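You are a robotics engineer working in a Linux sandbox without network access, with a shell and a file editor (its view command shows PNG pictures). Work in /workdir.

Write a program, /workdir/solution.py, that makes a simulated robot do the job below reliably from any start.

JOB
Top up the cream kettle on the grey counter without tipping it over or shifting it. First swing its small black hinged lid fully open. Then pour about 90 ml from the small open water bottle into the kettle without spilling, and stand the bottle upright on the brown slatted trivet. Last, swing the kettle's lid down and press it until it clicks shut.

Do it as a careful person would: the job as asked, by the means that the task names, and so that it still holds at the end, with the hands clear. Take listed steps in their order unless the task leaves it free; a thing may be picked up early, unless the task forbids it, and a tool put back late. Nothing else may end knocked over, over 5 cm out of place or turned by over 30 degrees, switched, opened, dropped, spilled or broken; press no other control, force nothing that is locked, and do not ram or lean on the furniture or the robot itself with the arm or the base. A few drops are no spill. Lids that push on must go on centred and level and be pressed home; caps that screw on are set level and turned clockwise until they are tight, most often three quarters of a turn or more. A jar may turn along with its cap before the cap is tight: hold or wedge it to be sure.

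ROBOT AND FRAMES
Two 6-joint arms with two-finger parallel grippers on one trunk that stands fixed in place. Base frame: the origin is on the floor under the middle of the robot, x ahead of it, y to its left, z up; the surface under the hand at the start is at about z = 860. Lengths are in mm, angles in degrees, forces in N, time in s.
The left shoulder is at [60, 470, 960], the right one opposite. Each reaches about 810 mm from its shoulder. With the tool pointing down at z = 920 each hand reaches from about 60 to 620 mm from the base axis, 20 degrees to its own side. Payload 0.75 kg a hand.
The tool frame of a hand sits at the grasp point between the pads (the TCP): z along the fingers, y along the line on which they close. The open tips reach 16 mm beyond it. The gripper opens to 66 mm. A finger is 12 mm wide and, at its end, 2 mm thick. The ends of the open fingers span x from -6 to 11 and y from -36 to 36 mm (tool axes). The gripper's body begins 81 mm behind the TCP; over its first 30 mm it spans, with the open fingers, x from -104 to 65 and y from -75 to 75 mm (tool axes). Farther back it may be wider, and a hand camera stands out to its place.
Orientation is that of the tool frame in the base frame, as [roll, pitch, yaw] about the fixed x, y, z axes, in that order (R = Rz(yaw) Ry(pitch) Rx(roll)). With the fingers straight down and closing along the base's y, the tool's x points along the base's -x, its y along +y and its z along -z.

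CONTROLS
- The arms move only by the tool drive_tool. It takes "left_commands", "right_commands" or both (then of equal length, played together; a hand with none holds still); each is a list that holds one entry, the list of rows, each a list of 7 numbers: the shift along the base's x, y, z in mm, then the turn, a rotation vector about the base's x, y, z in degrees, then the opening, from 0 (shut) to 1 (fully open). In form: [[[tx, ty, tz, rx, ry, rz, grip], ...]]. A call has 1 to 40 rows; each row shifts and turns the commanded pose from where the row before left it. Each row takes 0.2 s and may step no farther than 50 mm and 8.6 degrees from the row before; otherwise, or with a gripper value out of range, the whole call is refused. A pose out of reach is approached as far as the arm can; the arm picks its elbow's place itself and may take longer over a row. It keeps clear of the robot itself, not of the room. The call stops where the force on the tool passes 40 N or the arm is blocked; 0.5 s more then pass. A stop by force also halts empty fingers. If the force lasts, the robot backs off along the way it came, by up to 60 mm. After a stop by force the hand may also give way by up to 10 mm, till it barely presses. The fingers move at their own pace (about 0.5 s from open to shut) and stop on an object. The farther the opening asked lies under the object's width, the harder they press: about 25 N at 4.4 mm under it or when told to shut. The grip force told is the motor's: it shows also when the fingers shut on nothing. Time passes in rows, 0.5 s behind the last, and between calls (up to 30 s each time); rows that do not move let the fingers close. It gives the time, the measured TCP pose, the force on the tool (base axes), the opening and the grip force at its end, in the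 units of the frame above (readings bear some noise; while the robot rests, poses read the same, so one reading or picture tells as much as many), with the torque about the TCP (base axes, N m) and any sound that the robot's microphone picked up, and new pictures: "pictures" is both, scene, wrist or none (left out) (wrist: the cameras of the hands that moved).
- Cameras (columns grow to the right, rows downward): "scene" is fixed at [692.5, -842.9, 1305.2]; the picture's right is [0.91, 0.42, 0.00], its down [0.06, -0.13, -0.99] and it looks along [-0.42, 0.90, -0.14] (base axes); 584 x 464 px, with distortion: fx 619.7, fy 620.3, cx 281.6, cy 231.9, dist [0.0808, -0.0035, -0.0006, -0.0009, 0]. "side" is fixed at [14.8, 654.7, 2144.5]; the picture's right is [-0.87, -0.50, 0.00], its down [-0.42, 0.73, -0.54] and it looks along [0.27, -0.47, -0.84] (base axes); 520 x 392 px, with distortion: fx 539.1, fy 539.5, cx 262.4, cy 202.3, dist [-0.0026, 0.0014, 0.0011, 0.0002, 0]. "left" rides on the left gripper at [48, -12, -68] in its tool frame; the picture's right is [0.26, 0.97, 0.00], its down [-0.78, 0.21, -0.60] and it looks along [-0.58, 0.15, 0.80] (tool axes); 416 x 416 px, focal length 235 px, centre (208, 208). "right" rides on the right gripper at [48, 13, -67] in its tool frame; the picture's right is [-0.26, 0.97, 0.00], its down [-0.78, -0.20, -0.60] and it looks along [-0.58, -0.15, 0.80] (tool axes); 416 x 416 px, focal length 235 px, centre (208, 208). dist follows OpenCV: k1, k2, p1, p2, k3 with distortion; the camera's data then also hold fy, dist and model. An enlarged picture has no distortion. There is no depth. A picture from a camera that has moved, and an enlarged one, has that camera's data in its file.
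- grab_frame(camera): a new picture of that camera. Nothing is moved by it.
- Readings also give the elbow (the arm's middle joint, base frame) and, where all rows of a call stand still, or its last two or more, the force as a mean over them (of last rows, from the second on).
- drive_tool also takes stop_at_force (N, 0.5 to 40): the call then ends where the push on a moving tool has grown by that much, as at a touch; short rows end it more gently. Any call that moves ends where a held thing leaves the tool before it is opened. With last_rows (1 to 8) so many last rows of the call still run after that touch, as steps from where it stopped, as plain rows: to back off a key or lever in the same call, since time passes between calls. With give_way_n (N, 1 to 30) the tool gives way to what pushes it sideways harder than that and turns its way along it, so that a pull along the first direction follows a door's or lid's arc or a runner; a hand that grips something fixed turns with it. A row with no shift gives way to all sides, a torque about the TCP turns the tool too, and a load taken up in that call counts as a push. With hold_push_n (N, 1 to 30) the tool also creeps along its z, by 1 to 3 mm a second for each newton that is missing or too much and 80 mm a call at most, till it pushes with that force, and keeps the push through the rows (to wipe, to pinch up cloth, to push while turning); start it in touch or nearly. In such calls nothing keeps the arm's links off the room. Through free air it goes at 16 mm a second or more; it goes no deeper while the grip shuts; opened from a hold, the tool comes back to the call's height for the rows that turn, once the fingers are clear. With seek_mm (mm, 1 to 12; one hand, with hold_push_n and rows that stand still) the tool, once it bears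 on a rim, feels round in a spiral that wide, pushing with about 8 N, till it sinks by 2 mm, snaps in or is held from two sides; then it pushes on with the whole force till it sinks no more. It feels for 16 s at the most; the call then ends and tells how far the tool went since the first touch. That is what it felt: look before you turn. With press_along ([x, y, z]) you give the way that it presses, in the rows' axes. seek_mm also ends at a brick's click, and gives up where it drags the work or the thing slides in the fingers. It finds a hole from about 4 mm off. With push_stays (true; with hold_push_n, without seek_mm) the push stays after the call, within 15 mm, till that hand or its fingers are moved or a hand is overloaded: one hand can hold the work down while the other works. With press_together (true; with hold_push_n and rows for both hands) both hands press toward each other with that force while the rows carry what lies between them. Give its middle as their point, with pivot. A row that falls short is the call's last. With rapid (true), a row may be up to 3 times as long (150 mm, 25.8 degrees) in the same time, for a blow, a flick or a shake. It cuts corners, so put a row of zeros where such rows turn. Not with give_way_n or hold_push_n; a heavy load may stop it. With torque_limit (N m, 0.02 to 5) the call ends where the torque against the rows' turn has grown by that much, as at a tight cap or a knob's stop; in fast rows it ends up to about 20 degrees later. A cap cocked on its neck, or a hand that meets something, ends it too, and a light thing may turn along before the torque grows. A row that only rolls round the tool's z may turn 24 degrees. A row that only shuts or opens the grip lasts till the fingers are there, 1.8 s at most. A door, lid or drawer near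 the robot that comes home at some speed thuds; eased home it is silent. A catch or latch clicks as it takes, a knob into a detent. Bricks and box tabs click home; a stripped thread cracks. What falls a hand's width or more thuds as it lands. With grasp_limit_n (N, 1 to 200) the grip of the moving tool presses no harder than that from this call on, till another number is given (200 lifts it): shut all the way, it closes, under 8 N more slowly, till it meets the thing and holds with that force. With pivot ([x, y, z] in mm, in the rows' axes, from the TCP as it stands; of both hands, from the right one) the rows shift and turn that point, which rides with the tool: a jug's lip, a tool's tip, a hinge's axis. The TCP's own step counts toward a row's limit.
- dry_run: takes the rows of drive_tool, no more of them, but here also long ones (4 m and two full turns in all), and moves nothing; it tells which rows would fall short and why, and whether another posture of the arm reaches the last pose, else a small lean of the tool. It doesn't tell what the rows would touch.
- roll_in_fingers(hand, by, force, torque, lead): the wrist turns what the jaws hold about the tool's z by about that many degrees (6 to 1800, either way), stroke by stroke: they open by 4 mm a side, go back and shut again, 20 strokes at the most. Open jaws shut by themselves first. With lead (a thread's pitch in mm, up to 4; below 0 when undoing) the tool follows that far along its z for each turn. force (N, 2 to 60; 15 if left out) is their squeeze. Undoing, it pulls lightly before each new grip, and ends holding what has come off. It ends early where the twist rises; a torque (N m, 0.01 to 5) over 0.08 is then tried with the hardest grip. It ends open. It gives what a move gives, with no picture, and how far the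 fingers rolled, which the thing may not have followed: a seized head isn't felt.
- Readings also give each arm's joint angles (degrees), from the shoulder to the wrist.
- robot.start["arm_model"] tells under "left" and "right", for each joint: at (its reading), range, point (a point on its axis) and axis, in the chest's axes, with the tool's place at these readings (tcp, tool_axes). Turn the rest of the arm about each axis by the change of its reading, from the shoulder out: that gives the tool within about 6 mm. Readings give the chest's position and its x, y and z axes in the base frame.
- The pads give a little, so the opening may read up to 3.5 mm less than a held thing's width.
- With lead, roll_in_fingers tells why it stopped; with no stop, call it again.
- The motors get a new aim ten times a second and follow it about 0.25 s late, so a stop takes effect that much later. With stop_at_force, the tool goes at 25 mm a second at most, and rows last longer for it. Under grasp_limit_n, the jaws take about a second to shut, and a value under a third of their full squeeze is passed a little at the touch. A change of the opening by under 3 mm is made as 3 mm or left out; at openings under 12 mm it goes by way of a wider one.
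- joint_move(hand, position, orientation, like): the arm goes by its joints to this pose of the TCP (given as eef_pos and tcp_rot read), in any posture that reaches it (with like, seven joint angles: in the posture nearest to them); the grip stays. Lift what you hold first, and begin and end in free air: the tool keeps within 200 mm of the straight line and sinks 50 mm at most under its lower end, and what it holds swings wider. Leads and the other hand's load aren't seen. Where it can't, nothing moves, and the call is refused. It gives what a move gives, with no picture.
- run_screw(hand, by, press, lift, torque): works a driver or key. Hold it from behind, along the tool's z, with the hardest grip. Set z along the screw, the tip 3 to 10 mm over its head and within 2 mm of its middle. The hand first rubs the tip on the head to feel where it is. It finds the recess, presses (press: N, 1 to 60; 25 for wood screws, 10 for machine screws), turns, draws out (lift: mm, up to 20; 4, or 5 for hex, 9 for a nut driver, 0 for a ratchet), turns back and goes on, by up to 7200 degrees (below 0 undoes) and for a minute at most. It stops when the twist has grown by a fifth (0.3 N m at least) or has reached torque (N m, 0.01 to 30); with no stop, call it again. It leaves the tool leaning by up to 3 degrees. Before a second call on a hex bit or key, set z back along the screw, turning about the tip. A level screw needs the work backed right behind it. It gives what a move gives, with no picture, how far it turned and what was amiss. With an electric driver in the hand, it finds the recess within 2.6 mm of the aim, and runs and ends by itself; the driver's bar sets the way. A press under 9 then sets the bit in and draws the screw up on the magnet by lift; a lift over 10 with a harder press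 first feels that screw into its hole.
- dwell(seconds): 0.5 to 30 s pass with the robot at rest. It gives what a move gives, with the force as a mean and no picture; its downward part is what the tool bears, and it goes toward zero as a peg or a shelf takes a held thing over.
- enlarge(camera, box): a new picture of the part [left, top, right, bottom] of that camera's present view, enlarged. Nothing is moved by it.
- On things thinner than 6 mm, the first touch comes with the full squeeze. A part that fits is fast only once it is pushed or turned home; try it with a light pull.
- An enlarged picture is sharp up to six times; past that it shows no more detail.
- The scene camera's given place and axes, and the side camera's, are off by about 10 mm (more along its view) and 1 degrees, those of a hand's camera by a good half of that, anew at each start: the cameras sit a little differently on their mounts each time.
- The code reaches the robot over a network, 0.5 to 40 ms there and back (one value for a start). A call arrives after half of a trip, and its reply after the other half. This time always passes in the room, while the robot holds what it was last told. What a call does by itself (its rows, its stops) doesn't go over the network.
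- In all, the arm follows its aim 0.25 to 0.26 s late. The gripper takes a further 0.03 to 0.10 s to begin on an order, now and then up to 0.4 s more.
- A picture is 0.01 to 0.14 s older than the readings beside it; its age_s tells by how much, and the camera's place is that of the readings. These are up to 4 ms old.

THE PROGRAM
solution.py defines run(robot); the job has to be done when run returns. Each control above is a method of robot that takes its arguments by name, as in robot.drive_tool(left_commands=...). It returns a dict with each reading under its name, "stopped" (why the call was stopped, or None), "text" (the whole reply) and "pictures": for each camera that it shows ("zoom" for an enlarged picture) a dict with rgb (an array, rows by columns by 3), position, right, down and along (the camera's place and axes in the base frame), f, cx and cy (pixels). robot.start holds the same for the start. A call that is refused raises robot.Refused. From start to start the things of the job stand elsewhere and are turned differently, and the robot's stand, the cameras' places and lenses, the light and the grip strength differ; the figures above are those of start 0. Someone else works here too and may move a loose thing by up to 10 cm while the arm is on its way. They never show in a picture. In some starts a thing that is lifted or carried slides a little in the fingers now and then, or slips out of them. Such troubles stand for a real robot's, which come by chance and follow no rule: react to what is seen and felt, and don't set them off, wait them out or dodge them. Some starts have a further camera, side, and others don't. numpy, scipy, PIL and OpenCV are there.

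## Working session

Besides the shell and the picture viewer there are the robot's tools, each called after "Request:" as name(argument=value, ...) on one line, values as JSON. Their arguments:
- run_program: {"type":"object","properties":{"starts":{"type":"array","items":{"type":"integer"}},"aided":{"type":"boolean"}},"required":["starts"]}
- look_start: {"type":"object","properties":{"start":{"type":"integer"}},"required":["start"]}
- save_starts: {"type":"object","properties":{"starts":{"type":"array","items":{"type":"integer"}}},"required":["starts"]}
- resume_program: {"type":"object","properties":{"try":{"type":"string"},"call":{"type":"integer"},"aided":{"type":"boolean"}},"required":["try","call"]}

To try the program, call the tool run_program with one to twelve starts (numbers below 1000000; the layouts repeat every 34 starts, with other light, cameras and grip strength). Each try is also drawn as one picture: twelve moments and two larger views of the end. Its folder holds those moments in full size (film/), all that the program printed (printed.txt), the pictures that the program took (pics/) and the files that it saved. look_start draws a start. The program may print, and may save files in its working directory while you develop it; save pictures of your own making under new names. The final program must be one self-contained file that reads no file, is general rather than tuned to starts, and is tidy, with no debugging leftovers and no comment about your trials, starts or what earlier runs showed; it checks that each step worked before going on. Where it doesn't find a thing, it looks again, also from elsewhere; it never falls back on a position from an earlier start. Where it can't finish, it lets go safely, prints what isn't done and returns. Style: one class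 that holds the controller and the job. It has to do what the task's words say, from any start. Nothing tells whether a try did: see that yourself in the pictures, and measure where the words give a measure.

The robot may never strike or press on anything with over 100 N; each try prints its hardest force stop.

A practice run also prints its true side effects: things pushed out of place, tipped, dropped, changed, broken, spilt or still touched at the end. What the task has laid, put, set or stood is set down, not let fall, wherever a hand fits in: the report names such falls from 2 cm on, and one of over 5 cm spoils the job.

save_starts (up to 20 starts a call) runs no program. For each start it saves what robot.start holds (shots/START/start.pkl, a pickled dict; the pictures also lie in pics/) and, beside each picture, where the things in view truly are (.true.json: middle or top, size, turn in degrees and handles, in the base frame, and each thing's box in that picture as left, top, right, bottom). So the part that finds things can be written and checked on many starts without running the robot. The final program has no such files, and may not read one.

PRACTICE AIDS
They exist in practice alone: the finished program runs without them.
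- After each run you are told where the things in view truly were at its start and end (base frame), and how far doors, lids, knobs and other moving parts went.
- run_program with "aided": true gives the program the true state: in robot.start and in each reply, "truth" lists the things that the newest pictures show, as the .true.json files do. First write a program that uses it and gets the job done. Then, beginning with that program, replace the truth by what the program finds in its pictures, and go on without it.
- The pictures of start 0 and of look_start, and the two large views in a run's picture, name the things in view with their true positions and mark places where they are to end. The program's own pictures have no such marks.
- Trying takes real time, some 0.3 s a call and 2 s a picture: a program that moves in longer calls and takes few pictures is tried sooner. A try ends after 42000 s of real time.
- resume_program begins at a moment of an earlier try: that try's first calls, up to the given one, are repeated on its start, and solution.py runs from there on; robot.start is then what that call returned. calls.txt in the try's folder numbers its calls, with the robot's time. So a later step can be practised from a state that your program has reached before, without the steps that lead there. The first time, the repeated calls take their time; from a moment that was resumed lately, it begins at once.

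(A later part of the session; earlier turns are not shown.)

View /workdir/pics/levels_042.png

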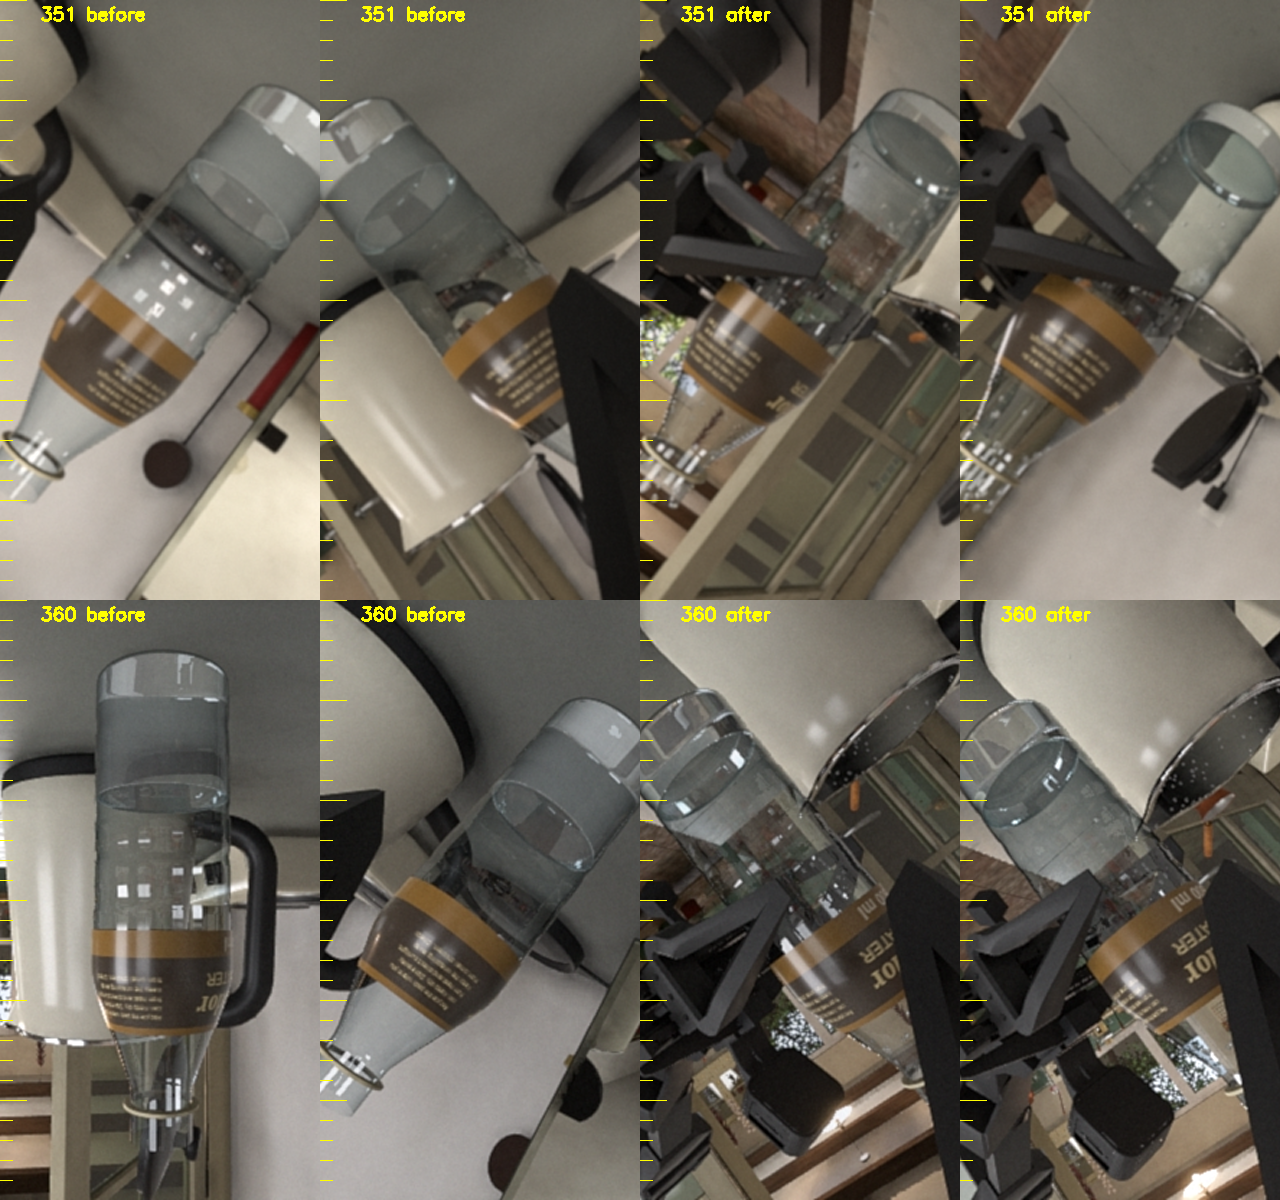

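Request:
run_program(starts=[341,343,344,347,348,350,352,353,355,356,357])

```text
start 341: the program ran to its end; ended at 378 s after 281 calls; force stops 0; side effects: none; picture: runs/043_start341/film.png
truly, at the start (base frame, mm): kettle lid middle [514.0, -155.0, 1059.0], turned to -0.0 degrees (shut 0.0, open 82.0); small water bottle middle [512.0, 84.0, 964.0], turned 2.0 degrees; kettle middle [490.0, -168.0, 958.0], turned -151.0 degrees; metal trivet middle [333.0, 167.0, 864.0], turned -56.0 degrees; bottle cap middle [550.0, 585.0, 1159.0], turned -10.0 degrees; plastic beaker middle [550.0, 585.0, 1145.0], turned 5.0 degrees; paper cup middle [410.0, 450.0, 890.0], turned 0.0 degrees; tall water bottle middle [550.0, 585.0, 1006.0], turned -10.0 degrees; bottle cap middle [585.0, 700.0, 1174.0], turned -40.0 degrees; washing machine power button middle [309.0, 472.0, 760.0], slid to -0.0 (shut 0.0, open 2.0); grey-capped bottle middle [585.0, 700.0, 1014.0], turned -40.0 degrees; washing machine start button middle [309.0, 367.0, 760.0], slid to -0.0 (shut 0.0, open 2.0); washing machine program dial middle [301.0, 627.0, 776.0], turned to -0.0 degrees (shut 0.0, open 315.0); left hot plate heat dial middle [653.0, -535.0, 903.0], turned to 210.0 degrees (shut 210.0, open 0.0)
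truly, at the end (base frame, mm): kettle lid middle [515.0, -155.0, 1059.0], turned to -0.0 degrees (shut 0.0, open 82.0); small water bottle middle [328.0, 173.0, 972.0], turned 16.0 degrees; kettle middle [490.0, -168.0, 958.0], turned -150.0 degrees; metal trivet middle [333.0, 167.0, 864.0], turned -56.0 degrees; bottle cap middle [550.0, 585.0, 1159.0], turned -10.0 degrees; plastic beaker middle [550.0, 585.0, 1145.0], turned 5.0 degrees; paper cup middle [410.0, 450.0, 890.0], turned 0.0 degrees; tall water bottle middle [550.0, 585.0, 1006.0], turned -10.0 degrees; bottle cap middle [585.0, 700.0, 1174.0], turned -40.0 degrees; grey-capped bottle middle [585.0, 700.0, 1014.0], turned -40.0 degrees; washing machine start button middle [309.0, 367.0, 760.0], slid to -0.0 (shut 0.0, open 2.0); washing machine program dial middle [301.0, 627.0, 776.0], turned to -0.0 degrees (shut 0.0, open 315.0); left hot plate heat dial middle [653.0, -535.0, 903.0], turned to 210.0 degrees (shut 210.0, open 0.0)
truly, parts that move: kettle lid turns from 0 (shut) to 82 (open) degrees: -0 at the start, -0 to 82 on the way, -0 at the end; washing machine power button slides from 0 (shut) to 2 (open) mm: -0 at the start, -0 to -0 on the way, -0 at the end; washing machine start button slides from 0 (shut) to 2 (open) mm: -0 at the start, -0 to -0 on the way, -0 at the end; washing machine program dial turns from 0 (shut) to 315 (open) degrees: -0 at the start, -0 to -0 on the way, -0 at the end; left hot plate heat dial turns from 210 (shut) to 0 (open) degrees: 210 at the start, 210 to 210 on the way, 210 at the end; kettle switch turns from 0 (shut) to 14 (open) degrees: -0 at the start, -0 to -0 on the way, 0 at the end; near wall cupboard door turns from 0 (shut) to 100 (open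) degrees: 0 at the start, 0 to 0 on the way, 0 at the end; right hot plate heat dial turns from 210 (shut) to 0 (open) degrees: 210 at the start, 210 to 210 on the way, 210 at the end
Done: about 86 ml poured, bottle on the trivet, lid shut.

start 343: the program ran to its end; ended at 438 s after 325 calls; force stops 0; side effects: none; picture: runs/043_start343/film.png
truly, at the start (base frame, mm): kettle lid middle [620.0, -317.0, 1059.0], turned to -0.0 degrees (shut 0.0, open 82.0); small water bottle middle [530.0, -128.0, 964.0], turned 148.0 degrees; kettle middle [592.0, -316.0, 958.0], turned 178.0 degrees; metal trivet middle [418.0, 187.0, 864.0], turned 40.0 degrees; paper cup middle [460.0, 450.0, 890.0], turned 0.0 degrees; bottle cap middle [600.0, 585.0, 1159.0], turned -10.0 degrees; plastic beaker middle [600.0, 585.0, 1145.0], turned 5.0 degrees; tall water bottle middle [600.0, 585.0, 1006.0], turned -10.0 degrees; washing machine power button middle [359.0, 472.0, 760.0], slid to -0.0 (shut 0.0, open 2.0); bottle cap middle [635.0, 700.0, 1174.0], turned -40.0 degrees; washing machine start button middle [359.0, 367.0, 760.0], slid to -0.0 (shut 0.0, open 2.0); washing machine program dial middle [351.0, 627.0, 776.0], turned to -0.0 degrees (shut 0.0, open 315.0); grey-capped bottle middle [635.0, 700.0, 1014.0], turned -40.0 degrees
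truly, at the end (base frame, mm): kettle lid middle [619.0, -318.0, 1059.0], turned to -0.0 degrees (shut 0.0, open 82.0); small water bottle middle [413.0, 181.0, 972.0], turned 179.0 degrees; kettle middle [591.0, -316.0, 958.0], turned 177.0 degrees; metal trivet middle [418.0, 187.0, 864.0], turned 40.0 degrees; paper cup middle [460.0, 450.0, 890.0], turned 0.0 degrees; bottle cap middle [600.0, 585.0, 1159.0], turned -10.0 degrees; plastic beaker middle [600.0, 585.0, 1145.0], turned 5.0 degrees; tall water bottle middle [600.0, 585.0, 1006.0], turned -10.0 degrees; bottle cap middle [635.0, 700.0, 1174.0], turned -40.0 degrees; washing machine start button middle [359.0, 367.0, 760.0], slid to -0.0 (shut 0.0, open 2.0); grey-capped bottle middle [635.0, 700.0, 1014.0], turned -40.0 degrees
truly, parts that move: kettle lid turns from 0 (shut) to 82 (open) degrees: -0 at the start, -0 to 82 on the way, -0 at the end; washing machine power button slides from 0 (shut) to 2 (open) mm: -0 at the start, -0 to -0 on the way, -0 at the end; washing machine start button slides from 0 (shut) to 2 (open) mm: -0 at the start, -0 to -0 on the way, -0 at the end; washing machine program dial turns from 0 (shut) to 315 (open) degrees: -0 at the start, -0 to -0 on the way, -0 at the end; kettle switch turns from 0 (shut) to 14 (open) degrees: -0 at the start, -0 to -0 on the way, 0 at the end; right hot plate heat dial turns from 210 (shut) to 0 (open) degrees: 210 at the start, 210 to 210 on the way, 210 at the end; left hot plate heat dial turns from 210 (shut) to 0 (open) degrees: 210 at the start, 210 to 210 on the way, 210 at the end; pale wall cupboard door turns from 0 (shut) to 100 (open) degrees: 0 at the start, 0 to 0 on the way, 0 at the end
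Done: about 89 ml poured, bottle on the trivet, lid shut.

start 344: the program ran to its end; ended at 559 s after 408 calls; force stops 0; side effects: none; picture: runs/043_start344/film.png
truly, at the start (base frame, mm): kettle lid middle [540.0, -237.0, 1059.0], turned to -0.0 degrees (shut 0.0, open 82.0); small water bottle middle [602.0, 7.0, 964.0], turned 88.0 degrees; kettle middle [515.0, -224.0, 958.0], turned 154.0 degrees; metal trivet middle [444.0, 15.0, 864.0], turned 165.0 degrees; bottle cap middle [550.0, 585.0, 1159.0], turned -10.0 degrees; plastic beaker middle [550.0, 585.0, 1145.0], turned 5.0 degrees; paper cup middle [410.0, 450.0, 890.0], turned 0.0 degrees; tall water bottle middle [550.0, 585.0, 1006.0], turned -10.0 degrees; bottle cap middle [585.0, 700.0, 1174.0], turned -40.0 degrees; washing machine power button middle [309.0, 472.0, 760.0], slid to -0.0 (shut 0.0, open 2.0); grey-capped bottle middle [585.0, 700.0, 1014.0], turned -40.0 degrees; washing machine start button middle [309.0, 367.0, 760.0], slid to -0.0 (shut 0.0, open 2.0); washing machine program dial middle [301.0, 627.0, 776.0], turned to -0.0 degrees (shut 0.0, open 315.0); left hot plate heat dial middle [653.0, -535.0, 903.0], turned to 210.0 degrees (shut 210.0, open 0.0)
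truly, at the end (base frame, mm): kettle lid middle [540.0, -239.0, 1059.0], turned to -0.0 degrees (shut 0.0, open 82.0); small water bottle middle [438.0, 14.0, 972.0], turned 111.0 degrees; kettle middle [515.0, -226.0, 958.0], turned 153.0 degrees; metal trivet middle [444.0, 15.0, 864.0], turned 165.0 degrees; bottle cap middle [550.0, 585.0, 1159.0], turned -10.0 degrees; plastic beaker middle [550.0, 585.0, 1145.0], turned 5.0 degrees; paper cup middle [410.0, 450.0, 890.0], turned 0.0 degrees; tall water bottle middle [550.0, 585.0, 1006.0], turned -10.0 degrees; bottle cap middle [585.0, 700.0, 1174.0], turned -40.0 degrees; grey-capped bottle middle [585.0, 700.0, 1014.0], turned -40.0 degrees; washing machine program dial middle [301.0, 627.0, 776.0], turned to -0.0 degrees (shut 0.0, open 315.0); left hot plate heat dial middle [653.0, -535.0, 903.0], turned to 210.0 degrees (shut 210.0, open 0.0)
truly, parts that move: kettle lid turns from 0 (shut) to 82 (open) degrees: -0 at the start, -0 to 82 on the way, -0 at the end; washing machine power button slides from 0 (shut) to 2 (open) mm: -0 at the start, -0 to -0 on the way, -0 at the end; washing machine start button slides from 0 (shut) to 2 (open) mm: -0 at the start, -0 to -0 on the way, -0 at the end; washing machine program dial turns from 0 (shut) to 315 (open) degrees: -0 at the start, -0 to -0 on the way, -0 at the end; left hot plate heat dial turns from 210 (shut) to 0 (open) degrees: 210 at the start, 210 to 210 on the way, 210 at the end; kettle switch turns from 0 (shut) to 14 (open) degrees: -0 at the start, -0 to -0 on the way, 0 at the end; near wall cupboard door turns from 0 (shut) to 100 (open) degrees: 0 at the start, 0 to 0 on the way, 0 at the end; pale wall cupboard door turns from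 0 (shut) to 100 (open) degrees: 0 at the start, 0 to 0 on the way, 0 at the end
Done: about 89 ml poured, bottle on the trivet, lid shut.

start 347: the program ran to its end; ended at 387 s after 284 calls; force stops 0; side effects: none; picture: runs/043_start347/film.png
truly, at the start (base frame, mm): kettle lid middle [361.0, -162.0, 1059.0], turned to -0.0 degrees (shut 0.0, open 82.0); small water bottle middle [569.0, 112.0, 964.0], turned 92.0 degrees; kettle middle [359.0, -134.0, 958.0], turned 96.0 degrees; metal trivet middle [353.0, 87.0, 864.0], turned -9.0 degrees; bottle cap middle [500.0, 635.0, 1159.0], turned -10.0 degrees; plastic beaker middle [500.0, 635.0, 1145.0], turned 5.0 degrees; paper cup middle [360.0, 500.0, 890.0], turned 0.0 degrees; tall water bottle middle [500.0, 635.0, 1006.0], turned -10.0 degrees; bottle cap middle [535.0, 750.0, 1174.0], turned -40.0 degrees; left hot plate heat dial middle [603.0, -485.0, 903.0], turned to 210.0 degrees (shut 210.0, open 0.0); coffee cup middle [526.0, -660.0, 888.0], turned -110.0 degrees; grey-capped bottle middle [535.0, 750.0, 1014.0], turned -40.0 degrees; washing machine program dial middle [251.0, 677.0, 776.0], turned to -0.0 degrees (shut 0.0, open 315.0); bottle cap middle [510.0, 860.0, 1134.0], turned -30.0 degrees
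truly, at the end (base frame, mm): kettle lid middle [361.0, -164.0, 1059.0], turned to -0.0 degrees (shut 0.0, open 82.0); small water bottle middle [354.0, 96.0, 972.0], turned 76.0 degrees; kettle middle [360.0, -136.0, 958.0], turned 94.0 degrees; metal trivet middle [353.0, 87.0, 864.0], turned -9.0 degrees; bottle cap middle [500.0, 635.0, 1159.0], turned -10.0 degrees; plastic beaker middle [500.0, 635.0, 1145.0], turned 5.0 degrees; paper cup middle [360.0, 500.0, 890.0], turned 0.0 degrees; tall water bottle middle [500.0, 635.0, 1006.0], turned -10.0 degrees; bottle cap middle [535.0, 750.0, 1174.0], turned -40.0 degrees; grey-capped bottle middle [535.0, 750.0, 1014.0], turned -40.0 degrees; left hot plate heat dial middle [603.0, -485.0, 903.0], turned to 210.0 degrees (shut 210.0, open 0.0); coffee cup middle [526.0, -660.0, 888.0], turned -110.0 degrees; bottle cap middle [510.0, 860.0, 1134.0], turned -30.0 degrees
truly, parts that move: kettle lid turns from 0 (shut) to 82 (open) degrees: -0 at the start, -0 to 82 on the way, -0 at the end; left hot plate heat dial turns from 210 (shut) to 0 (open) degrees: 210 at the start, 210 to 210 on the way, 210 at the end; washing machine program dial turns from 0 (shut) to 315 (open) degrees: -0 at the start, -0 to -0 on the way, -0 at the end; kettle switch turns from 0 (shut) to 14 (open) degrees: -0 at the start, -0 to -0 on the way, 0 at the end; near wall cupboard door turns from 0 (shut) to 100 (open) degrees: 0 at the start, 0 to 0 on the way, 0 at the end; pale wall cupboard door turns from 0 (shut) to 100 (open) degrees: 0 at the start, 0 to 0 on the way, 0 at the end; right hot plate heat dial turns from 210 (shut) to 0 (open) degrees: 210 at the start, 210 to 210 on the way, 210 at the end
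Done: about 93 ml poured, bottle on the trivet, lid shut.

start 348: the program ran to its end; ended at 387 s after 289 calls; force stops 0; side effects: none; picture: runs/043_start348/film.png
truly, at the start (base frame, mm): kettle lid middle [479.0, -9.0, 1059.0], turned to -0.0 degrees (shut 0.0, open 82.0); small water bottle middle [502.0, 226.0, 964.0], turned -179.0 degrees; kettle middle [488.0, 18.0, 958.0], turned 73.0 degrees; metal trivet middle [350.0, 419.0, 864.0], turned 146.0 degrees; paper cup middle [410.0, 700.0, 890.0], turned 0.0 degrees; coffee pot middle [539.0, -622.0, 918.0], turned -110.0 degrees; coffee cup middle [576.0, -460.0, 888.0], turned -110.0 degrees; wide glazed door handle middle [445.0, -818.0, 994.0], turned to -0.0 degrees (shut 0.0, open 35.0); bottle cap middle [600.0, 430.0, 867.0], turned 0.0 degrees; washing machine start button middle [309.0, 617.0, 760.0], slid to -0.0 (shut 0.0, open 2.0); right hot plate heat dial middle [653.0, -515.0, 903.0], turned to 210.0 degrees (shut 210.0, open 0.0); plastic beaker middle [550.0, 835.0, 1145.0], turned 5.0 degrees
truly, at the end (base frame, mm): kettle lid middle [479.0, -10.0, 1059.0], turned to -0.0 degrees (shut 0.0, open 82.0); small water bottle middle [340.0, 413.0, 972.0], turned -123.0 degrees; kettle middle [488.0, 17.0, 958.0], turned 74.0 degrees; metal trivet middle [350.0, 419.0, 864.0], turned 146.0 degrees; paper cup middle [410.0, 700.0, 890.0], turned 0.0 degrees; coffee pot middle [539.0, -622.0, 918.0], turned -110.0 degrees; coffee cup middle [576.0, -460.0, 888.0], turned -110.0 degrees; wide glazed door handle middle [445.0, -818.0, 994.0], turned to -0.0 degrees (shut 0.0, open 35.0); bottle cap middle [600.0, 430.0, 867.0], turned 0.0 degrees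; right hot plate heat dial middle [653.0, -515.0, 903.0], turned to 210.0 degrees (shut 210.0, open 0.0)
truly, parts that move: kettle lid turns from 0 (shut) to 82 (open) degrees: -0 at the start, -0 to 82 on the way, -0 at the end; wide glazed door handle turns from 0 (shut) to 35 (open) degrees: -0 at the start, -0 to -0 on the way, -0 at the end; washing machine start button slides from 0 (shut) to 2 (open) mm: -0 at the start, -0 to -0 on the way, -0 at the end; right hot plate heat dial turns from 210 (shut) to 0 (open) degrees: 210 at the start, 210 to 210 on the way, 210 at the end; left hot plate heat dial turns from 210 (shut) to 0 (open) degrees: 210 at the start, 210 to 210 on the way, 210 at the end; kettle switch turns from 0 (shut) to 14 (open) degrees: -0 at the start, -0 to -0 on the way, 0 at the end; counter top drawer slides from 0 (shut) to 384 (open) mm: 0 at the start, 0 to 0 on the way, 0 at the end; pale wall cupboard door turns from 0 (shut) to 100 (open) degrees: 0 at the start, 0 to 0 on the way, 0 at the end
Done: about 88 ml poured, bottle on the trivet, lid shut.

start 350: the program ran to its end; ended at 437 s after 336 calls; force stops 0; side effects: none; picture: runs/043_start350/film.png
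truly, at the start (base frame, mm): kettle lid middle [497.0, -134.0, 1059.0], turned to -0.0 degrees (shut 0.0, open 82.0); small water bottle middle [564.0, 88.0, 964.0], turned 150.0 degrees; kettle middle [492.0, -106.0, 958.0], turned 101.0 degrees; metal trivet middle [328.0, 162.0, 864.0], turned -20.0 degrees; paper cup middle [410.0, 500.0, 890.0], turned 0.0 degrees; bottle cap middle [550.0, 635.0, 1159.0], turned -10.0 degrees; plastic beaker middle [550.0, 635.0, 1145.0], turned 5.0 degrees; tall water bottle middle [550.0, 635.0, 1006.0], turned -10.0 degrees; washing machine start button middle [309.0, 417.0, 760.0], slid to -0.0 (shut 0.0, open 2.0); washing machine power button middle [309.0, 522.0, 760.0], slid to -0.0 (shut 0.0, open 2.0); coffee cup middle [576.0, -660.0, 888.0], turned -110.0 degrees; washing machine program dial middle [301.0, 677.0, 776.0], turned to -0.0 degrees (shut 0.0, open 315.0); grey-capped bottle middle [585.0, 750.0, 1014.0], turned -40.0 degrees; left hot plate heat dial middle [653.0, -485.0, 903.0], turned to 210.0 degrees (shut 210.0, open 0.0)
truly, at the end (base frame, mm): kettle lid middle [496.0, -135.0, 1059.0], turned to -0.0 degrees (shut 0.0, open 82.0); small water bottle middle [327.0, 160.0, 972.0], turned 154.0 degrees; kettle middle [492.0, -107.0, 958.0], turned 100.0 degrees; metal trivet middle [328.0, 162.0, 864.0], turned -20.0 degrees; paper cup middle [410.0, 500.0, 890.0], turned 0.0 degrees; bottle cap middle [550.0, 635.0, 1159.0], turned -10.0 degrees; plastic beaker middle [550.0, 635.0, 1145.0], turned 5.0 degrees; tall water bottle middle [550.0, 635.0, 1006.0], turned -10.0 degrees; grey-capped bottle middle [585.0, 750.0, 1014.0], turned -40.0 degrees; washing machine program dial middle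 [301.0, 677.0, 776.0], turned to -0.0 degrees (shut 0.0, open 315.0); coffee cup middle [576.0, -660.0, 888.0], turned -110.0 degrees; left hot plate heat dial middle [653.0, -485.0, 903.0], turned to 210.0 degrees (shut 210.0, open 0.0)
truly, parts that move: kettle lid turns from 0 (shut) to 82 (open) degrees: -0 at the start, -0 to 82 on the way, -0 at the end; washing machine start button slides from 0 (shut) to 2 (open) mm: -0 at the start, -0 to -0 on the way, -0 at the end; washing machine power button slides from 0 (shut) to 2 (open) mm: -0 at the start, -0 to -0 on the way, -0 at the end; washing machine program dial turns from 0 (shut) to 315 (open) degrees: -0 at the start, -0 to -0 on the way, -0 at the end; left hot plate heat dial turns from 210 (shut) to 0 (open) degrees: 210 at the start, 210 to 210 on the way, 210 at the end; kettle switch turns from 0 (shut) to 14 (open) degrees: -0 at the start, -0 to -0 on the way, 0 at the end; near wall cupboard door turns from 0 (shut) to 100 (open) degrees: 0 at the start, 0 to 0 on the way, 0 at the end; pale wall cupboard door turns from 0 (shut) to 100 (open) degrees: 0 at the start, 0 to 0 on the way, 0 at the end
Done: about 88 ml poured, bottle on the trivet, lid shut.

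start 352: the program ran to its end; ended at 378 s after 283 calls; force stops 0; side effects: none; picture: runs/043_start352/film.png
truly, at the start (base frame, mm): kettle lid middle [489.0, -36.0, 1059.0], turned to -0.0 degrees (shut 0.0, open 82.0); small water bottle middle [540.0, 410.0, 964.0], turned -135.0 degrees; kettle middle [461.0, -42.0, 958.0], turned -167.0 degrees; metal trivet middle [318.0, 401.0, 864.0], turned 176.0 degrees; wide glazed door handle middle [445.0, -718.0, 994.0], turned to -0.0 degrees (shut 0.0, open 35.0); coffee pot middle [539.0, -522.0, 918.0], turned -110.0 degrees; coffee cup middle [576.0, -360.0, 888.0], turned -110.0 degrees; bottle cap middle [600.0, 530.0, 867.0], turned 0.0 degrees; right hot plate heat dial middle [653.0, -415.0, 903.0], turned to 210.0 degrees (shut 210.0, open 0.0); paper cup middle [410.0, 800.0, 890.0], turned 0.0 degrees
truly, at the end (base frame, mm): kettle lid middle [490.0, -38.0, 1059.0], turned to -0.0 degrees (shut 0.0, open 82.0); small water bottle middle [314.0, 403.0, 972.0], turned -117.0 degrees; kettle middle [463.0, -43.0, 958.0], turned -168.0 degrees; metal trivet middle [318.0, 401.0, 864.0], turned 177.0 degrees; wide glazed door handle middle [445.0, -718.0, 994.0], turned to -0.0 degrees (shut 0.0, open 35.0); coffee pot middle [539.0, -522.0, 918.0], turned -110.0 degrees; coffee cup middle [576.0, -360.0, 888.0], turned -110.0 degrees; bottle cap middle [600.0, 530.0, 867.0], turned 0.0 degrees; right hot plate heat dial middle [653.0, -415.0, 903.0], turned to 210.0 degrees (shut 210.0, open 0.0); paper cup middle [410.0, 800.0, 890.0], turned 0.0 degrees
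truly, parts that move: kettle lid turns from 0 (shut) to 82 (open) degrees: -0 at the start, -0 to 82 on the way, -0 at the end; wide glazed door handle turns from 0 (shut) to 35 (open) degrees: -0 at the start, -0 to -0 on the way, -0 at the end; right hot plate heat dial turns from 210 (shut) to 0 (open) degrees: 210 at the start, 210 to 210 on the way, 210 at the end; kettle switch turns from 0 (shut) to 14 (open) degrees: -0 at the start, -0 to -0 on the way, 0 at the end; left hot plate heat dial turns from 210 (shut) to 0 (open) degrees: 210 at the start, 210 to 210 on the way, 210 at the end; counter top drawer slides from 0 (shut) to 384 (open) mm: 0 at the start, 0 to 0 on the way, 0 at the end; near wall cupboard door turns from 0 (shut) to 100 (open) degrees: 0 at the start, 0 to 0 on the way, 0 at the end
Done: about 90 ml poured, bottle on the trivet, lid shut.

start 353: the program ran to its end; ended at 358 s after 269 calls; force stops 0; side effects: none; picture: runs/043_start353/film.png
truly, at the start (base frame, mm): kettle lid middle [395.0, -136.0, 1059.0], turned to -0.0 degrees (shut 0.0, open 82.0); small water bottle middle [459.0, 32.0, 964.0], turned 1.0 degrees; kettle middle [369.0, -147.0, 958.0], turned -156.0 degrees; metal trivet middle [399.0, 201.0, 864.0], turned 37.0 degrees; paper cup middle [360.0, 550.0, 890.0], turned 0.0 degrees; plastic beaker middle [500.0, 685.0, 1145.0], turned 5.0 degrees; tall water bottle middle [500.0, 685.0, 1006.0], turned -10.0 degrees; coffee cup middle [526.0, -610.0, 888.0], turned -110.0 degrees; left hot plate heat dial middle [603.0, -435.0, 903.0], turned to 210.0 degrees (shut 210.0, open 0.0); coffee pot middle [489.0, -772.0, 918.0], turned -110.0 degrees; bottle cap middle [550.0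, 280.0, 867.0], turned 0.0 degrees; grey-capped bottle middle [535.0, 800.0, 1014.0], turned -40.0 degrees; right hot plate heat dial middle [603.0, -665.0, 903.0], turned to 210.0 degrees (shut 210.0, open 0.0)
truly, at the end (base frame, mm): kettle lid middle [395.0, -135.0, 1059.0], turned to -0.0 degrees (shut 0.0, open 82.0); small water bottle middle [396.0, 205.0, 972.0], turned 11.0 degrees; kettle middle [369.0, -146.0, 958.0], turned -155.0 degrees; metal trivet middle [399.0, 201.0, 864.0], turned 37.0 degrees; paper cup middle [360.0, 550.0, 890.0], turned 0.0 degrees; bottle cap middle [500.0, 685.0, 1159.0], turned -10.0 degrees; plastic beaker middle [500.0, 685.0, 1145.0], turned 5.0 degrees; tall water bottle middle [500.0, 685.0, 1006.0], turned -10.0 degrees; coffee cup middle [526.0, -610.0, 888.0], turned -110.0 degrees; left hot plate heat dial middle [603.0, -435.0, 903.0], turned to 210.0 degrees (shut 210.0, open 0.0); bottle cap middle [535.0, 800.0, 1174.0], turned -40.0 degrees; coffee pot middle [489.0, -772.0, 918.0], turned -110.0 degrees; bottle cap middle [550.0, 280.0, 867.0], turned 0.0 degrees; grey-capped bottle middle [535.0, 800.0, 1014.0], turned -40.0 degrees; right hot plate heat dial middle [603.0, -665.0, 903.0], turned to 210.0 degrees (shut 210.0, open 0.0)
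truly, parts that move: kettle lid turns from 0 (shut) to 82 (open) degrees: -0 at the start, -0 to 82 on the way, -0 at the end; left hot plate heat dial turns from 210 (shut) to 0 (open) degrees: 210 at the start, 210 to 210 on the way, 210 at the end; right hot plate heat dial turns from 210 (shut) to 0 (open) degrees: 210 at the start, 210 to 210 on the way, 210 at the end; kettle switch turns from 0 (shut) to 14 (open) degrees: -0 at the start, -0 to -0 on the way, 0 at the end; near wall cupboard door turns from 0 (shut) to 100 (open) degrees: 0 at the start, 0 to 0 on the way, 0 at the end; washing machine program dial turns from 0 (shut) to 315 (open) degrees: -0 at the start, -0 to -0 on the way, -0 at the end
Done: about 90 ml poured, bottle on the trivet, lid shut.

start 355: the program ran to its end; ended at 375 s after 279 calls; force stops 0; side effects: none; picture: runs/043_start355/film.png
truly, at the start (base frame, mm): kettle lid middle [470.0, -47.0, 1059.0], turned to -0.0 degrees (shut 0.0, open 82.0); small water bottle middle [530.0, 201.0, 964.0], turned -54.0 degrees; kettle middle [476.0, -75.0, 958.0], turned -77.0 degrees; metal trivet middle [286.0, 223.0, 864.0], turned 44.0 degrees; paper cup middle [360.0, 550.0, 890.0], turned 0.0 degrees; bottle cap middle [500.0, 685.0, 1159.0], turned -10.0 degrees; plastic beaker middle [500.0, 685.0, 1145.0], turned 5.0 degrees; tall water bottle middle [500.0, 685.0, 1006.0], turned -10.0 degrees; coffee cup middle [526.0, -610.0, 888.0], turned -110.0 degrees; left hot plate heat dial middle [603.0, -435.0, 903.0], turned to 210.0 degrees (shut 210.0, open 0.0); washing machine start button middle [259.0, 467.0, 760.0], slid to -0.0 (shut 0.0, open 2.0); bottle cap middle [535.0, 800.0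, 1174.0], turned -40.0 degrees; washing machine power button middle [259.0, 572.0, 760.0], slid to -0.0 (shut 0.0, open 2.0); coffee pot middle [489.0, -772.0, 918.0], turned -110.0 degrees; bottle cap middle [550.0, 280.0, 867.0], turned 0.0 degrees; grey-capped bottle middle [535.0, 800.0, 1014.0], turned -40.0 degrees
truly, at the end (base frame, mm): kettle lid middle [467.0, -44.0, 1059.0], turned to -0.0 degrees (shut 0.0, open 82.0); small water bottle middle [283.0, 219.0, 972.0], turned -31.0 degrees; kettle middle [474.0, -72.0, 958.0], turned -76.0 degrees; metal trivet middle [286.0, 223.0, 864.0], turned 44.0 degrees; paper cup middle [360.0, 550.0, 890.0], turned 0.0 degrees; bottle cap middle [500.0, 685.0, 1159.0], turned -10.0 degrees; plastic beaker middle [500.0, 685.0, 1145.0], turned 5.0 degrees; tall water bottle middle [500.0, 685.0, 1006.0], turned -10.0 degrees; coffee cup middle [526.0, -610.0, 888.0], turned -110.0 degrees; left hot plate heat dial middle [603.0, -435.0, 903.0], turned to 210.0 degrees (shut 210.0, open 0.0); washing machine start button middle [259.0, 467.0, 760.0], slid to -0.0 (shut 0.0, open 2.0); bottle cap middle [535.0, 800.0, 1174.0], turned -40.0 degrees; coffee pot middle [489.0, -772.0, 918.0], turned -110.0 degrees; bottle cap middle [550.0, 280.0, 867.0], turned 0.0 degrees; right hot plate heat dial middle [603.0, -665.0, 903.0], turned to 210.0 degrees (shut 210.0, open 0.0); grey-capped bottle middle [535.0, 800.0, 1014.0], turned -40.0 degrees
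truly, parts that move: kettle lid turns from 0 (shut) to 82 (open) degrees: -0 at the start, -0 to 82 on the way, -0 at the end; left hot plate heat dial turns from 210 (shut) to 0 (open) degrees: 210 at the start, 210 to 210 on the way, 210 at the end; washing machine start button slides from 0 (shut) to 2 (open) mm: -0 at the start, -0 to -0 on the way, -0 at the end; washing machine power button slides from 0 (shut) to 2 (open) mm: -0 at the start, -0 to -0 on the way, -0 at the end; kettle switch turns from 0 (shut) to 14 (open) degrees: -0 at the start, -0 to -0 on the way, 0 at the end; right hot plate heat dial turns from 210 (shut) to 0 (open) degrees: 210 at the start, 210 to 210 on the way, 210 at the end; pale wall cupboard door turns from 0 (shut) to 100 (open) degrees: 0 at the start, 0 to 0 on the way, 0 at the end; near wall cupboard door turns from 0 (shut) to 100 (open) degrees: 0 at the start, 0 to 0 on the way, 0 at the end
Done: about 90 ml poured, bottle on the trivet, lid shut.

start 356: the program ran to its end; ended at 372 s after 274 calls; force stops 0; side effects: none; picture: runs/043_start356/film.png
truly, at the start (base frame, mm): kettle lid middle [568.0, -98.0, 1059.0], turned to -0.0 degrees (shut 0.0, open 82.0); small water bottle middle [594.0, 140.0, 964.0], turned 129.0 degrees; kettle middle [540.0, -97.0, 958.0], turned -179.0 degrees; metal trivet middle [392.0, 122.0, 864.0], turned 76.0 degrees; paper cup middle [460.0, 500.0, 890.0], turned 0.0 degrees; bottle cap middle [600.0, 635.0, 1159.0], turned -10.0 degrees; plastic beaker middle [600.0, 635.0, 1145.0], turned 5.0 degrees; tall water bottle middle [600.0, 635.0, 1006.0], turned -10.0 degrees; washing machine power button middle [359.0, 522.0, 760.0], slid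 to -0.0 (shut 0.0, open 2.0); washing machine start button middle [359.0, 417.0, 760.0], slid to -0.0 (shut 0.0, open 2.0); bottle cap middle [635.0, 750.0, 1174.0], turned -40.0 degrees; washing machine program dial middle [351.0, 677.0, 776.0], turned to -0.0 degrees (shut 0.0, open 315.0)
truly, at the end (base frame, mm): kettle lid middle [566.0, -98.0, 1059.0], turned to -0.0 degrees (shut 0.0, open 82.0); small water bottle middle [392.0, 127.0, 972.0], turned 115.0 degrees; kettle middle [538.0, -98.0, 958.0], turned -178.0 degrees; metal trivet middle [392.0, 122.0, 864.0], turned 76.0 degrees; paper cup middle [460.0, 500.0, 890.0], turned 0.0 degrees; bottle cap middle [600.0, 635.0, 1159.0], turned -10.0 degrees; plastic beaker middle [600.0, 635.0, 1145.0], turned 5.0 degrees; tall water bottle middle [600.0, 635.0, 1006.0], turned -10.0 degrees; bottle cap middle [635.0, 750.0, 1174.0], turned -40.0 degrees; washing machine program dial middle [351.0, 677.0, 776.0], turned to -0.0 degrees (shut 0.0, open 315.0)
truly, parts that move: kettle lid turns from 0 (shut) to 82 (open) degrees: -0 at the start, -0 to 82 on the way, -0 at the end; washing machine power button slides from 0 (shut) to 2 (open) mm: -0 at the start, -0 to -0 on the way, -0 at the end; washing machine start button slides from 0 (shut) to 2 (open) mm: -0 at the start, -0 to -0 on the way, -0 at the end; washing machine program dial turns from 0 (shut) to 315 (open) degrees: -0 at the start, -0 to -0 on the way, -0 at the end; kettle switch turns from 0 (shut) to 14 (open) degrees: -0 at the start, -0 to -0 on the way, 0 at the end; near wall cupboard door turns from 0 (shut) to 100 (open) degrees: 0 at the start, 0 to 0 on the way, 0 at the end; left hot plate heat dial turns from 210 (shut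) to 0 (open) degrees: 210 at the start, 210 to 210 on the way, 210 at the end; right hot plate heat dial turns from 210 (shut) to 0 (open) degrees: 210 at the start, 210 to 210 on the way, 210 at the end
Done: about 90 ml poured, bottle on the trivet, lid shut.

start 357: the program ran to its end; ended at 406 s after 309 calls; force stops 0; side effects: none; picture: runs/043_start357/film.png
truly, at the start (base frame, mm): kettle lid middle [463.0, -16.0, 1059.0], turned to -0.0 degrees (shut 0.0, open 82.0); small water bottle middle [362.0, 193.0, 964.0], turned -91.0 degrees; kettle middle [490.0, -24.0, 958.0], turned -15.0 degrees; metal trivet middle [440.0, 414.0, 864.0], turned -94.0 degrees; paper cup middle [410.0, 700.0, 890.0], turned 0.0 degrees; coffee pot middle [539.0, -622.0, 918.0], turned -110.0 degrees; coffee cup middle [576.0, -460.0, 888.0], turned -110.0 degrees; wide glazed door handle middle [445.0, -818.0, 994.0], turned to -0.0 degrees (shut 0.0, open 35.0); bottle cap middle [600.0, 430.0, 867.0], turned 0.0 degrees; washing machine start button middle [309.0, 617.0, 760.0], slid to -0.0 (shut 0.0, open 2.0); right hot plate heat dial middle [653.0, -515.0, 903.0], turned to 210.0 degrees (shut 210.0, open 0.0); bottle cap middle [550.0, 835.0, 1159.0], turned -10.0 degrees; plastic beaker middle [550.0, 835.0, 1145.0], turned 5.0 degrees
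truly, at the end (base frame, mm): kettle lid middle [462.0, -17.0, 1059.0], turned to -0.0 degrees (shut 0.0, open 82.0); small water bottle middle [437.0, 416.0, 972.0], turned -42.0 degrees; kettle middle [488.0, -24.0, 958.0], turned -15.0 degrees; metal trivet middle [440.0, 414.0, 864.0], turned -94.0 degrees; paper cup middle [410.0, 700.0, 890.0], turned 0.0 degrees; coffee pot middle [539.0, -622.0, 918.0], turned -110.0 degrees; coffee cup middle [576.0, -460.0, 888.0], turned -110.0 degrees; wide glazed door handle middle [445.0, -818.0, 994.0], turned to -0.0 degrees (shut 0.0, open 35.0); bottle cap middle [600.0, 430.0, 867.0], turned 0.0 degrees; right hot plate heat dial middle [653.0, -515.0, 903.0], turned to 210.0 degrees (shut 210.0, open 0.0); bottle cap middle [550.0, 835.0, 1159.0], turned -10.0 degrees; plastic beaker middle [550.0, 835.0, 1145.0], turned 5.0 degrees
truly, parts that move: kettle lid turns from 0 (shut) to 82 (open) degrees: -0 at the start, -0 to 82 on the way, -0 at the end; wide glazed door handle turns from 0 (shut) to 35 (open) degrees: -0 at the start, -0 to -0 on the way, -0 at the end; washing machine start button slides from 0 (shut) to 2 (open) mm: -0 at the start, -0 to -0 on the way, -0 at the end; right hot plate heat dial turns from 210 (shut) to 0 (open) degrees: 210 at the start, 210 to 210 on the way, 210 at the end; kettle switch turns from 0 (shut) to 14 (open) degrees: -0 at the start, -0 to -0 on the way, 0 at the end; left hot plate heat dial turns from 210 (shut) to 0 (open) degrees: 210 at the start, 210 to 210 on the way, 210 at the end; counter top drawer slides from 0 (shut) to 384 (open) mm: 0 at the start, 0 to 0 on the way, 0 at the end; washing machine program dial turns from 0 (shut) to 315 (open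) degrees: -0 at the start, -0 to -0 on the way, -0 at the end
Done: about 88 ml poured, bottle on the trivet, lid shut.
```

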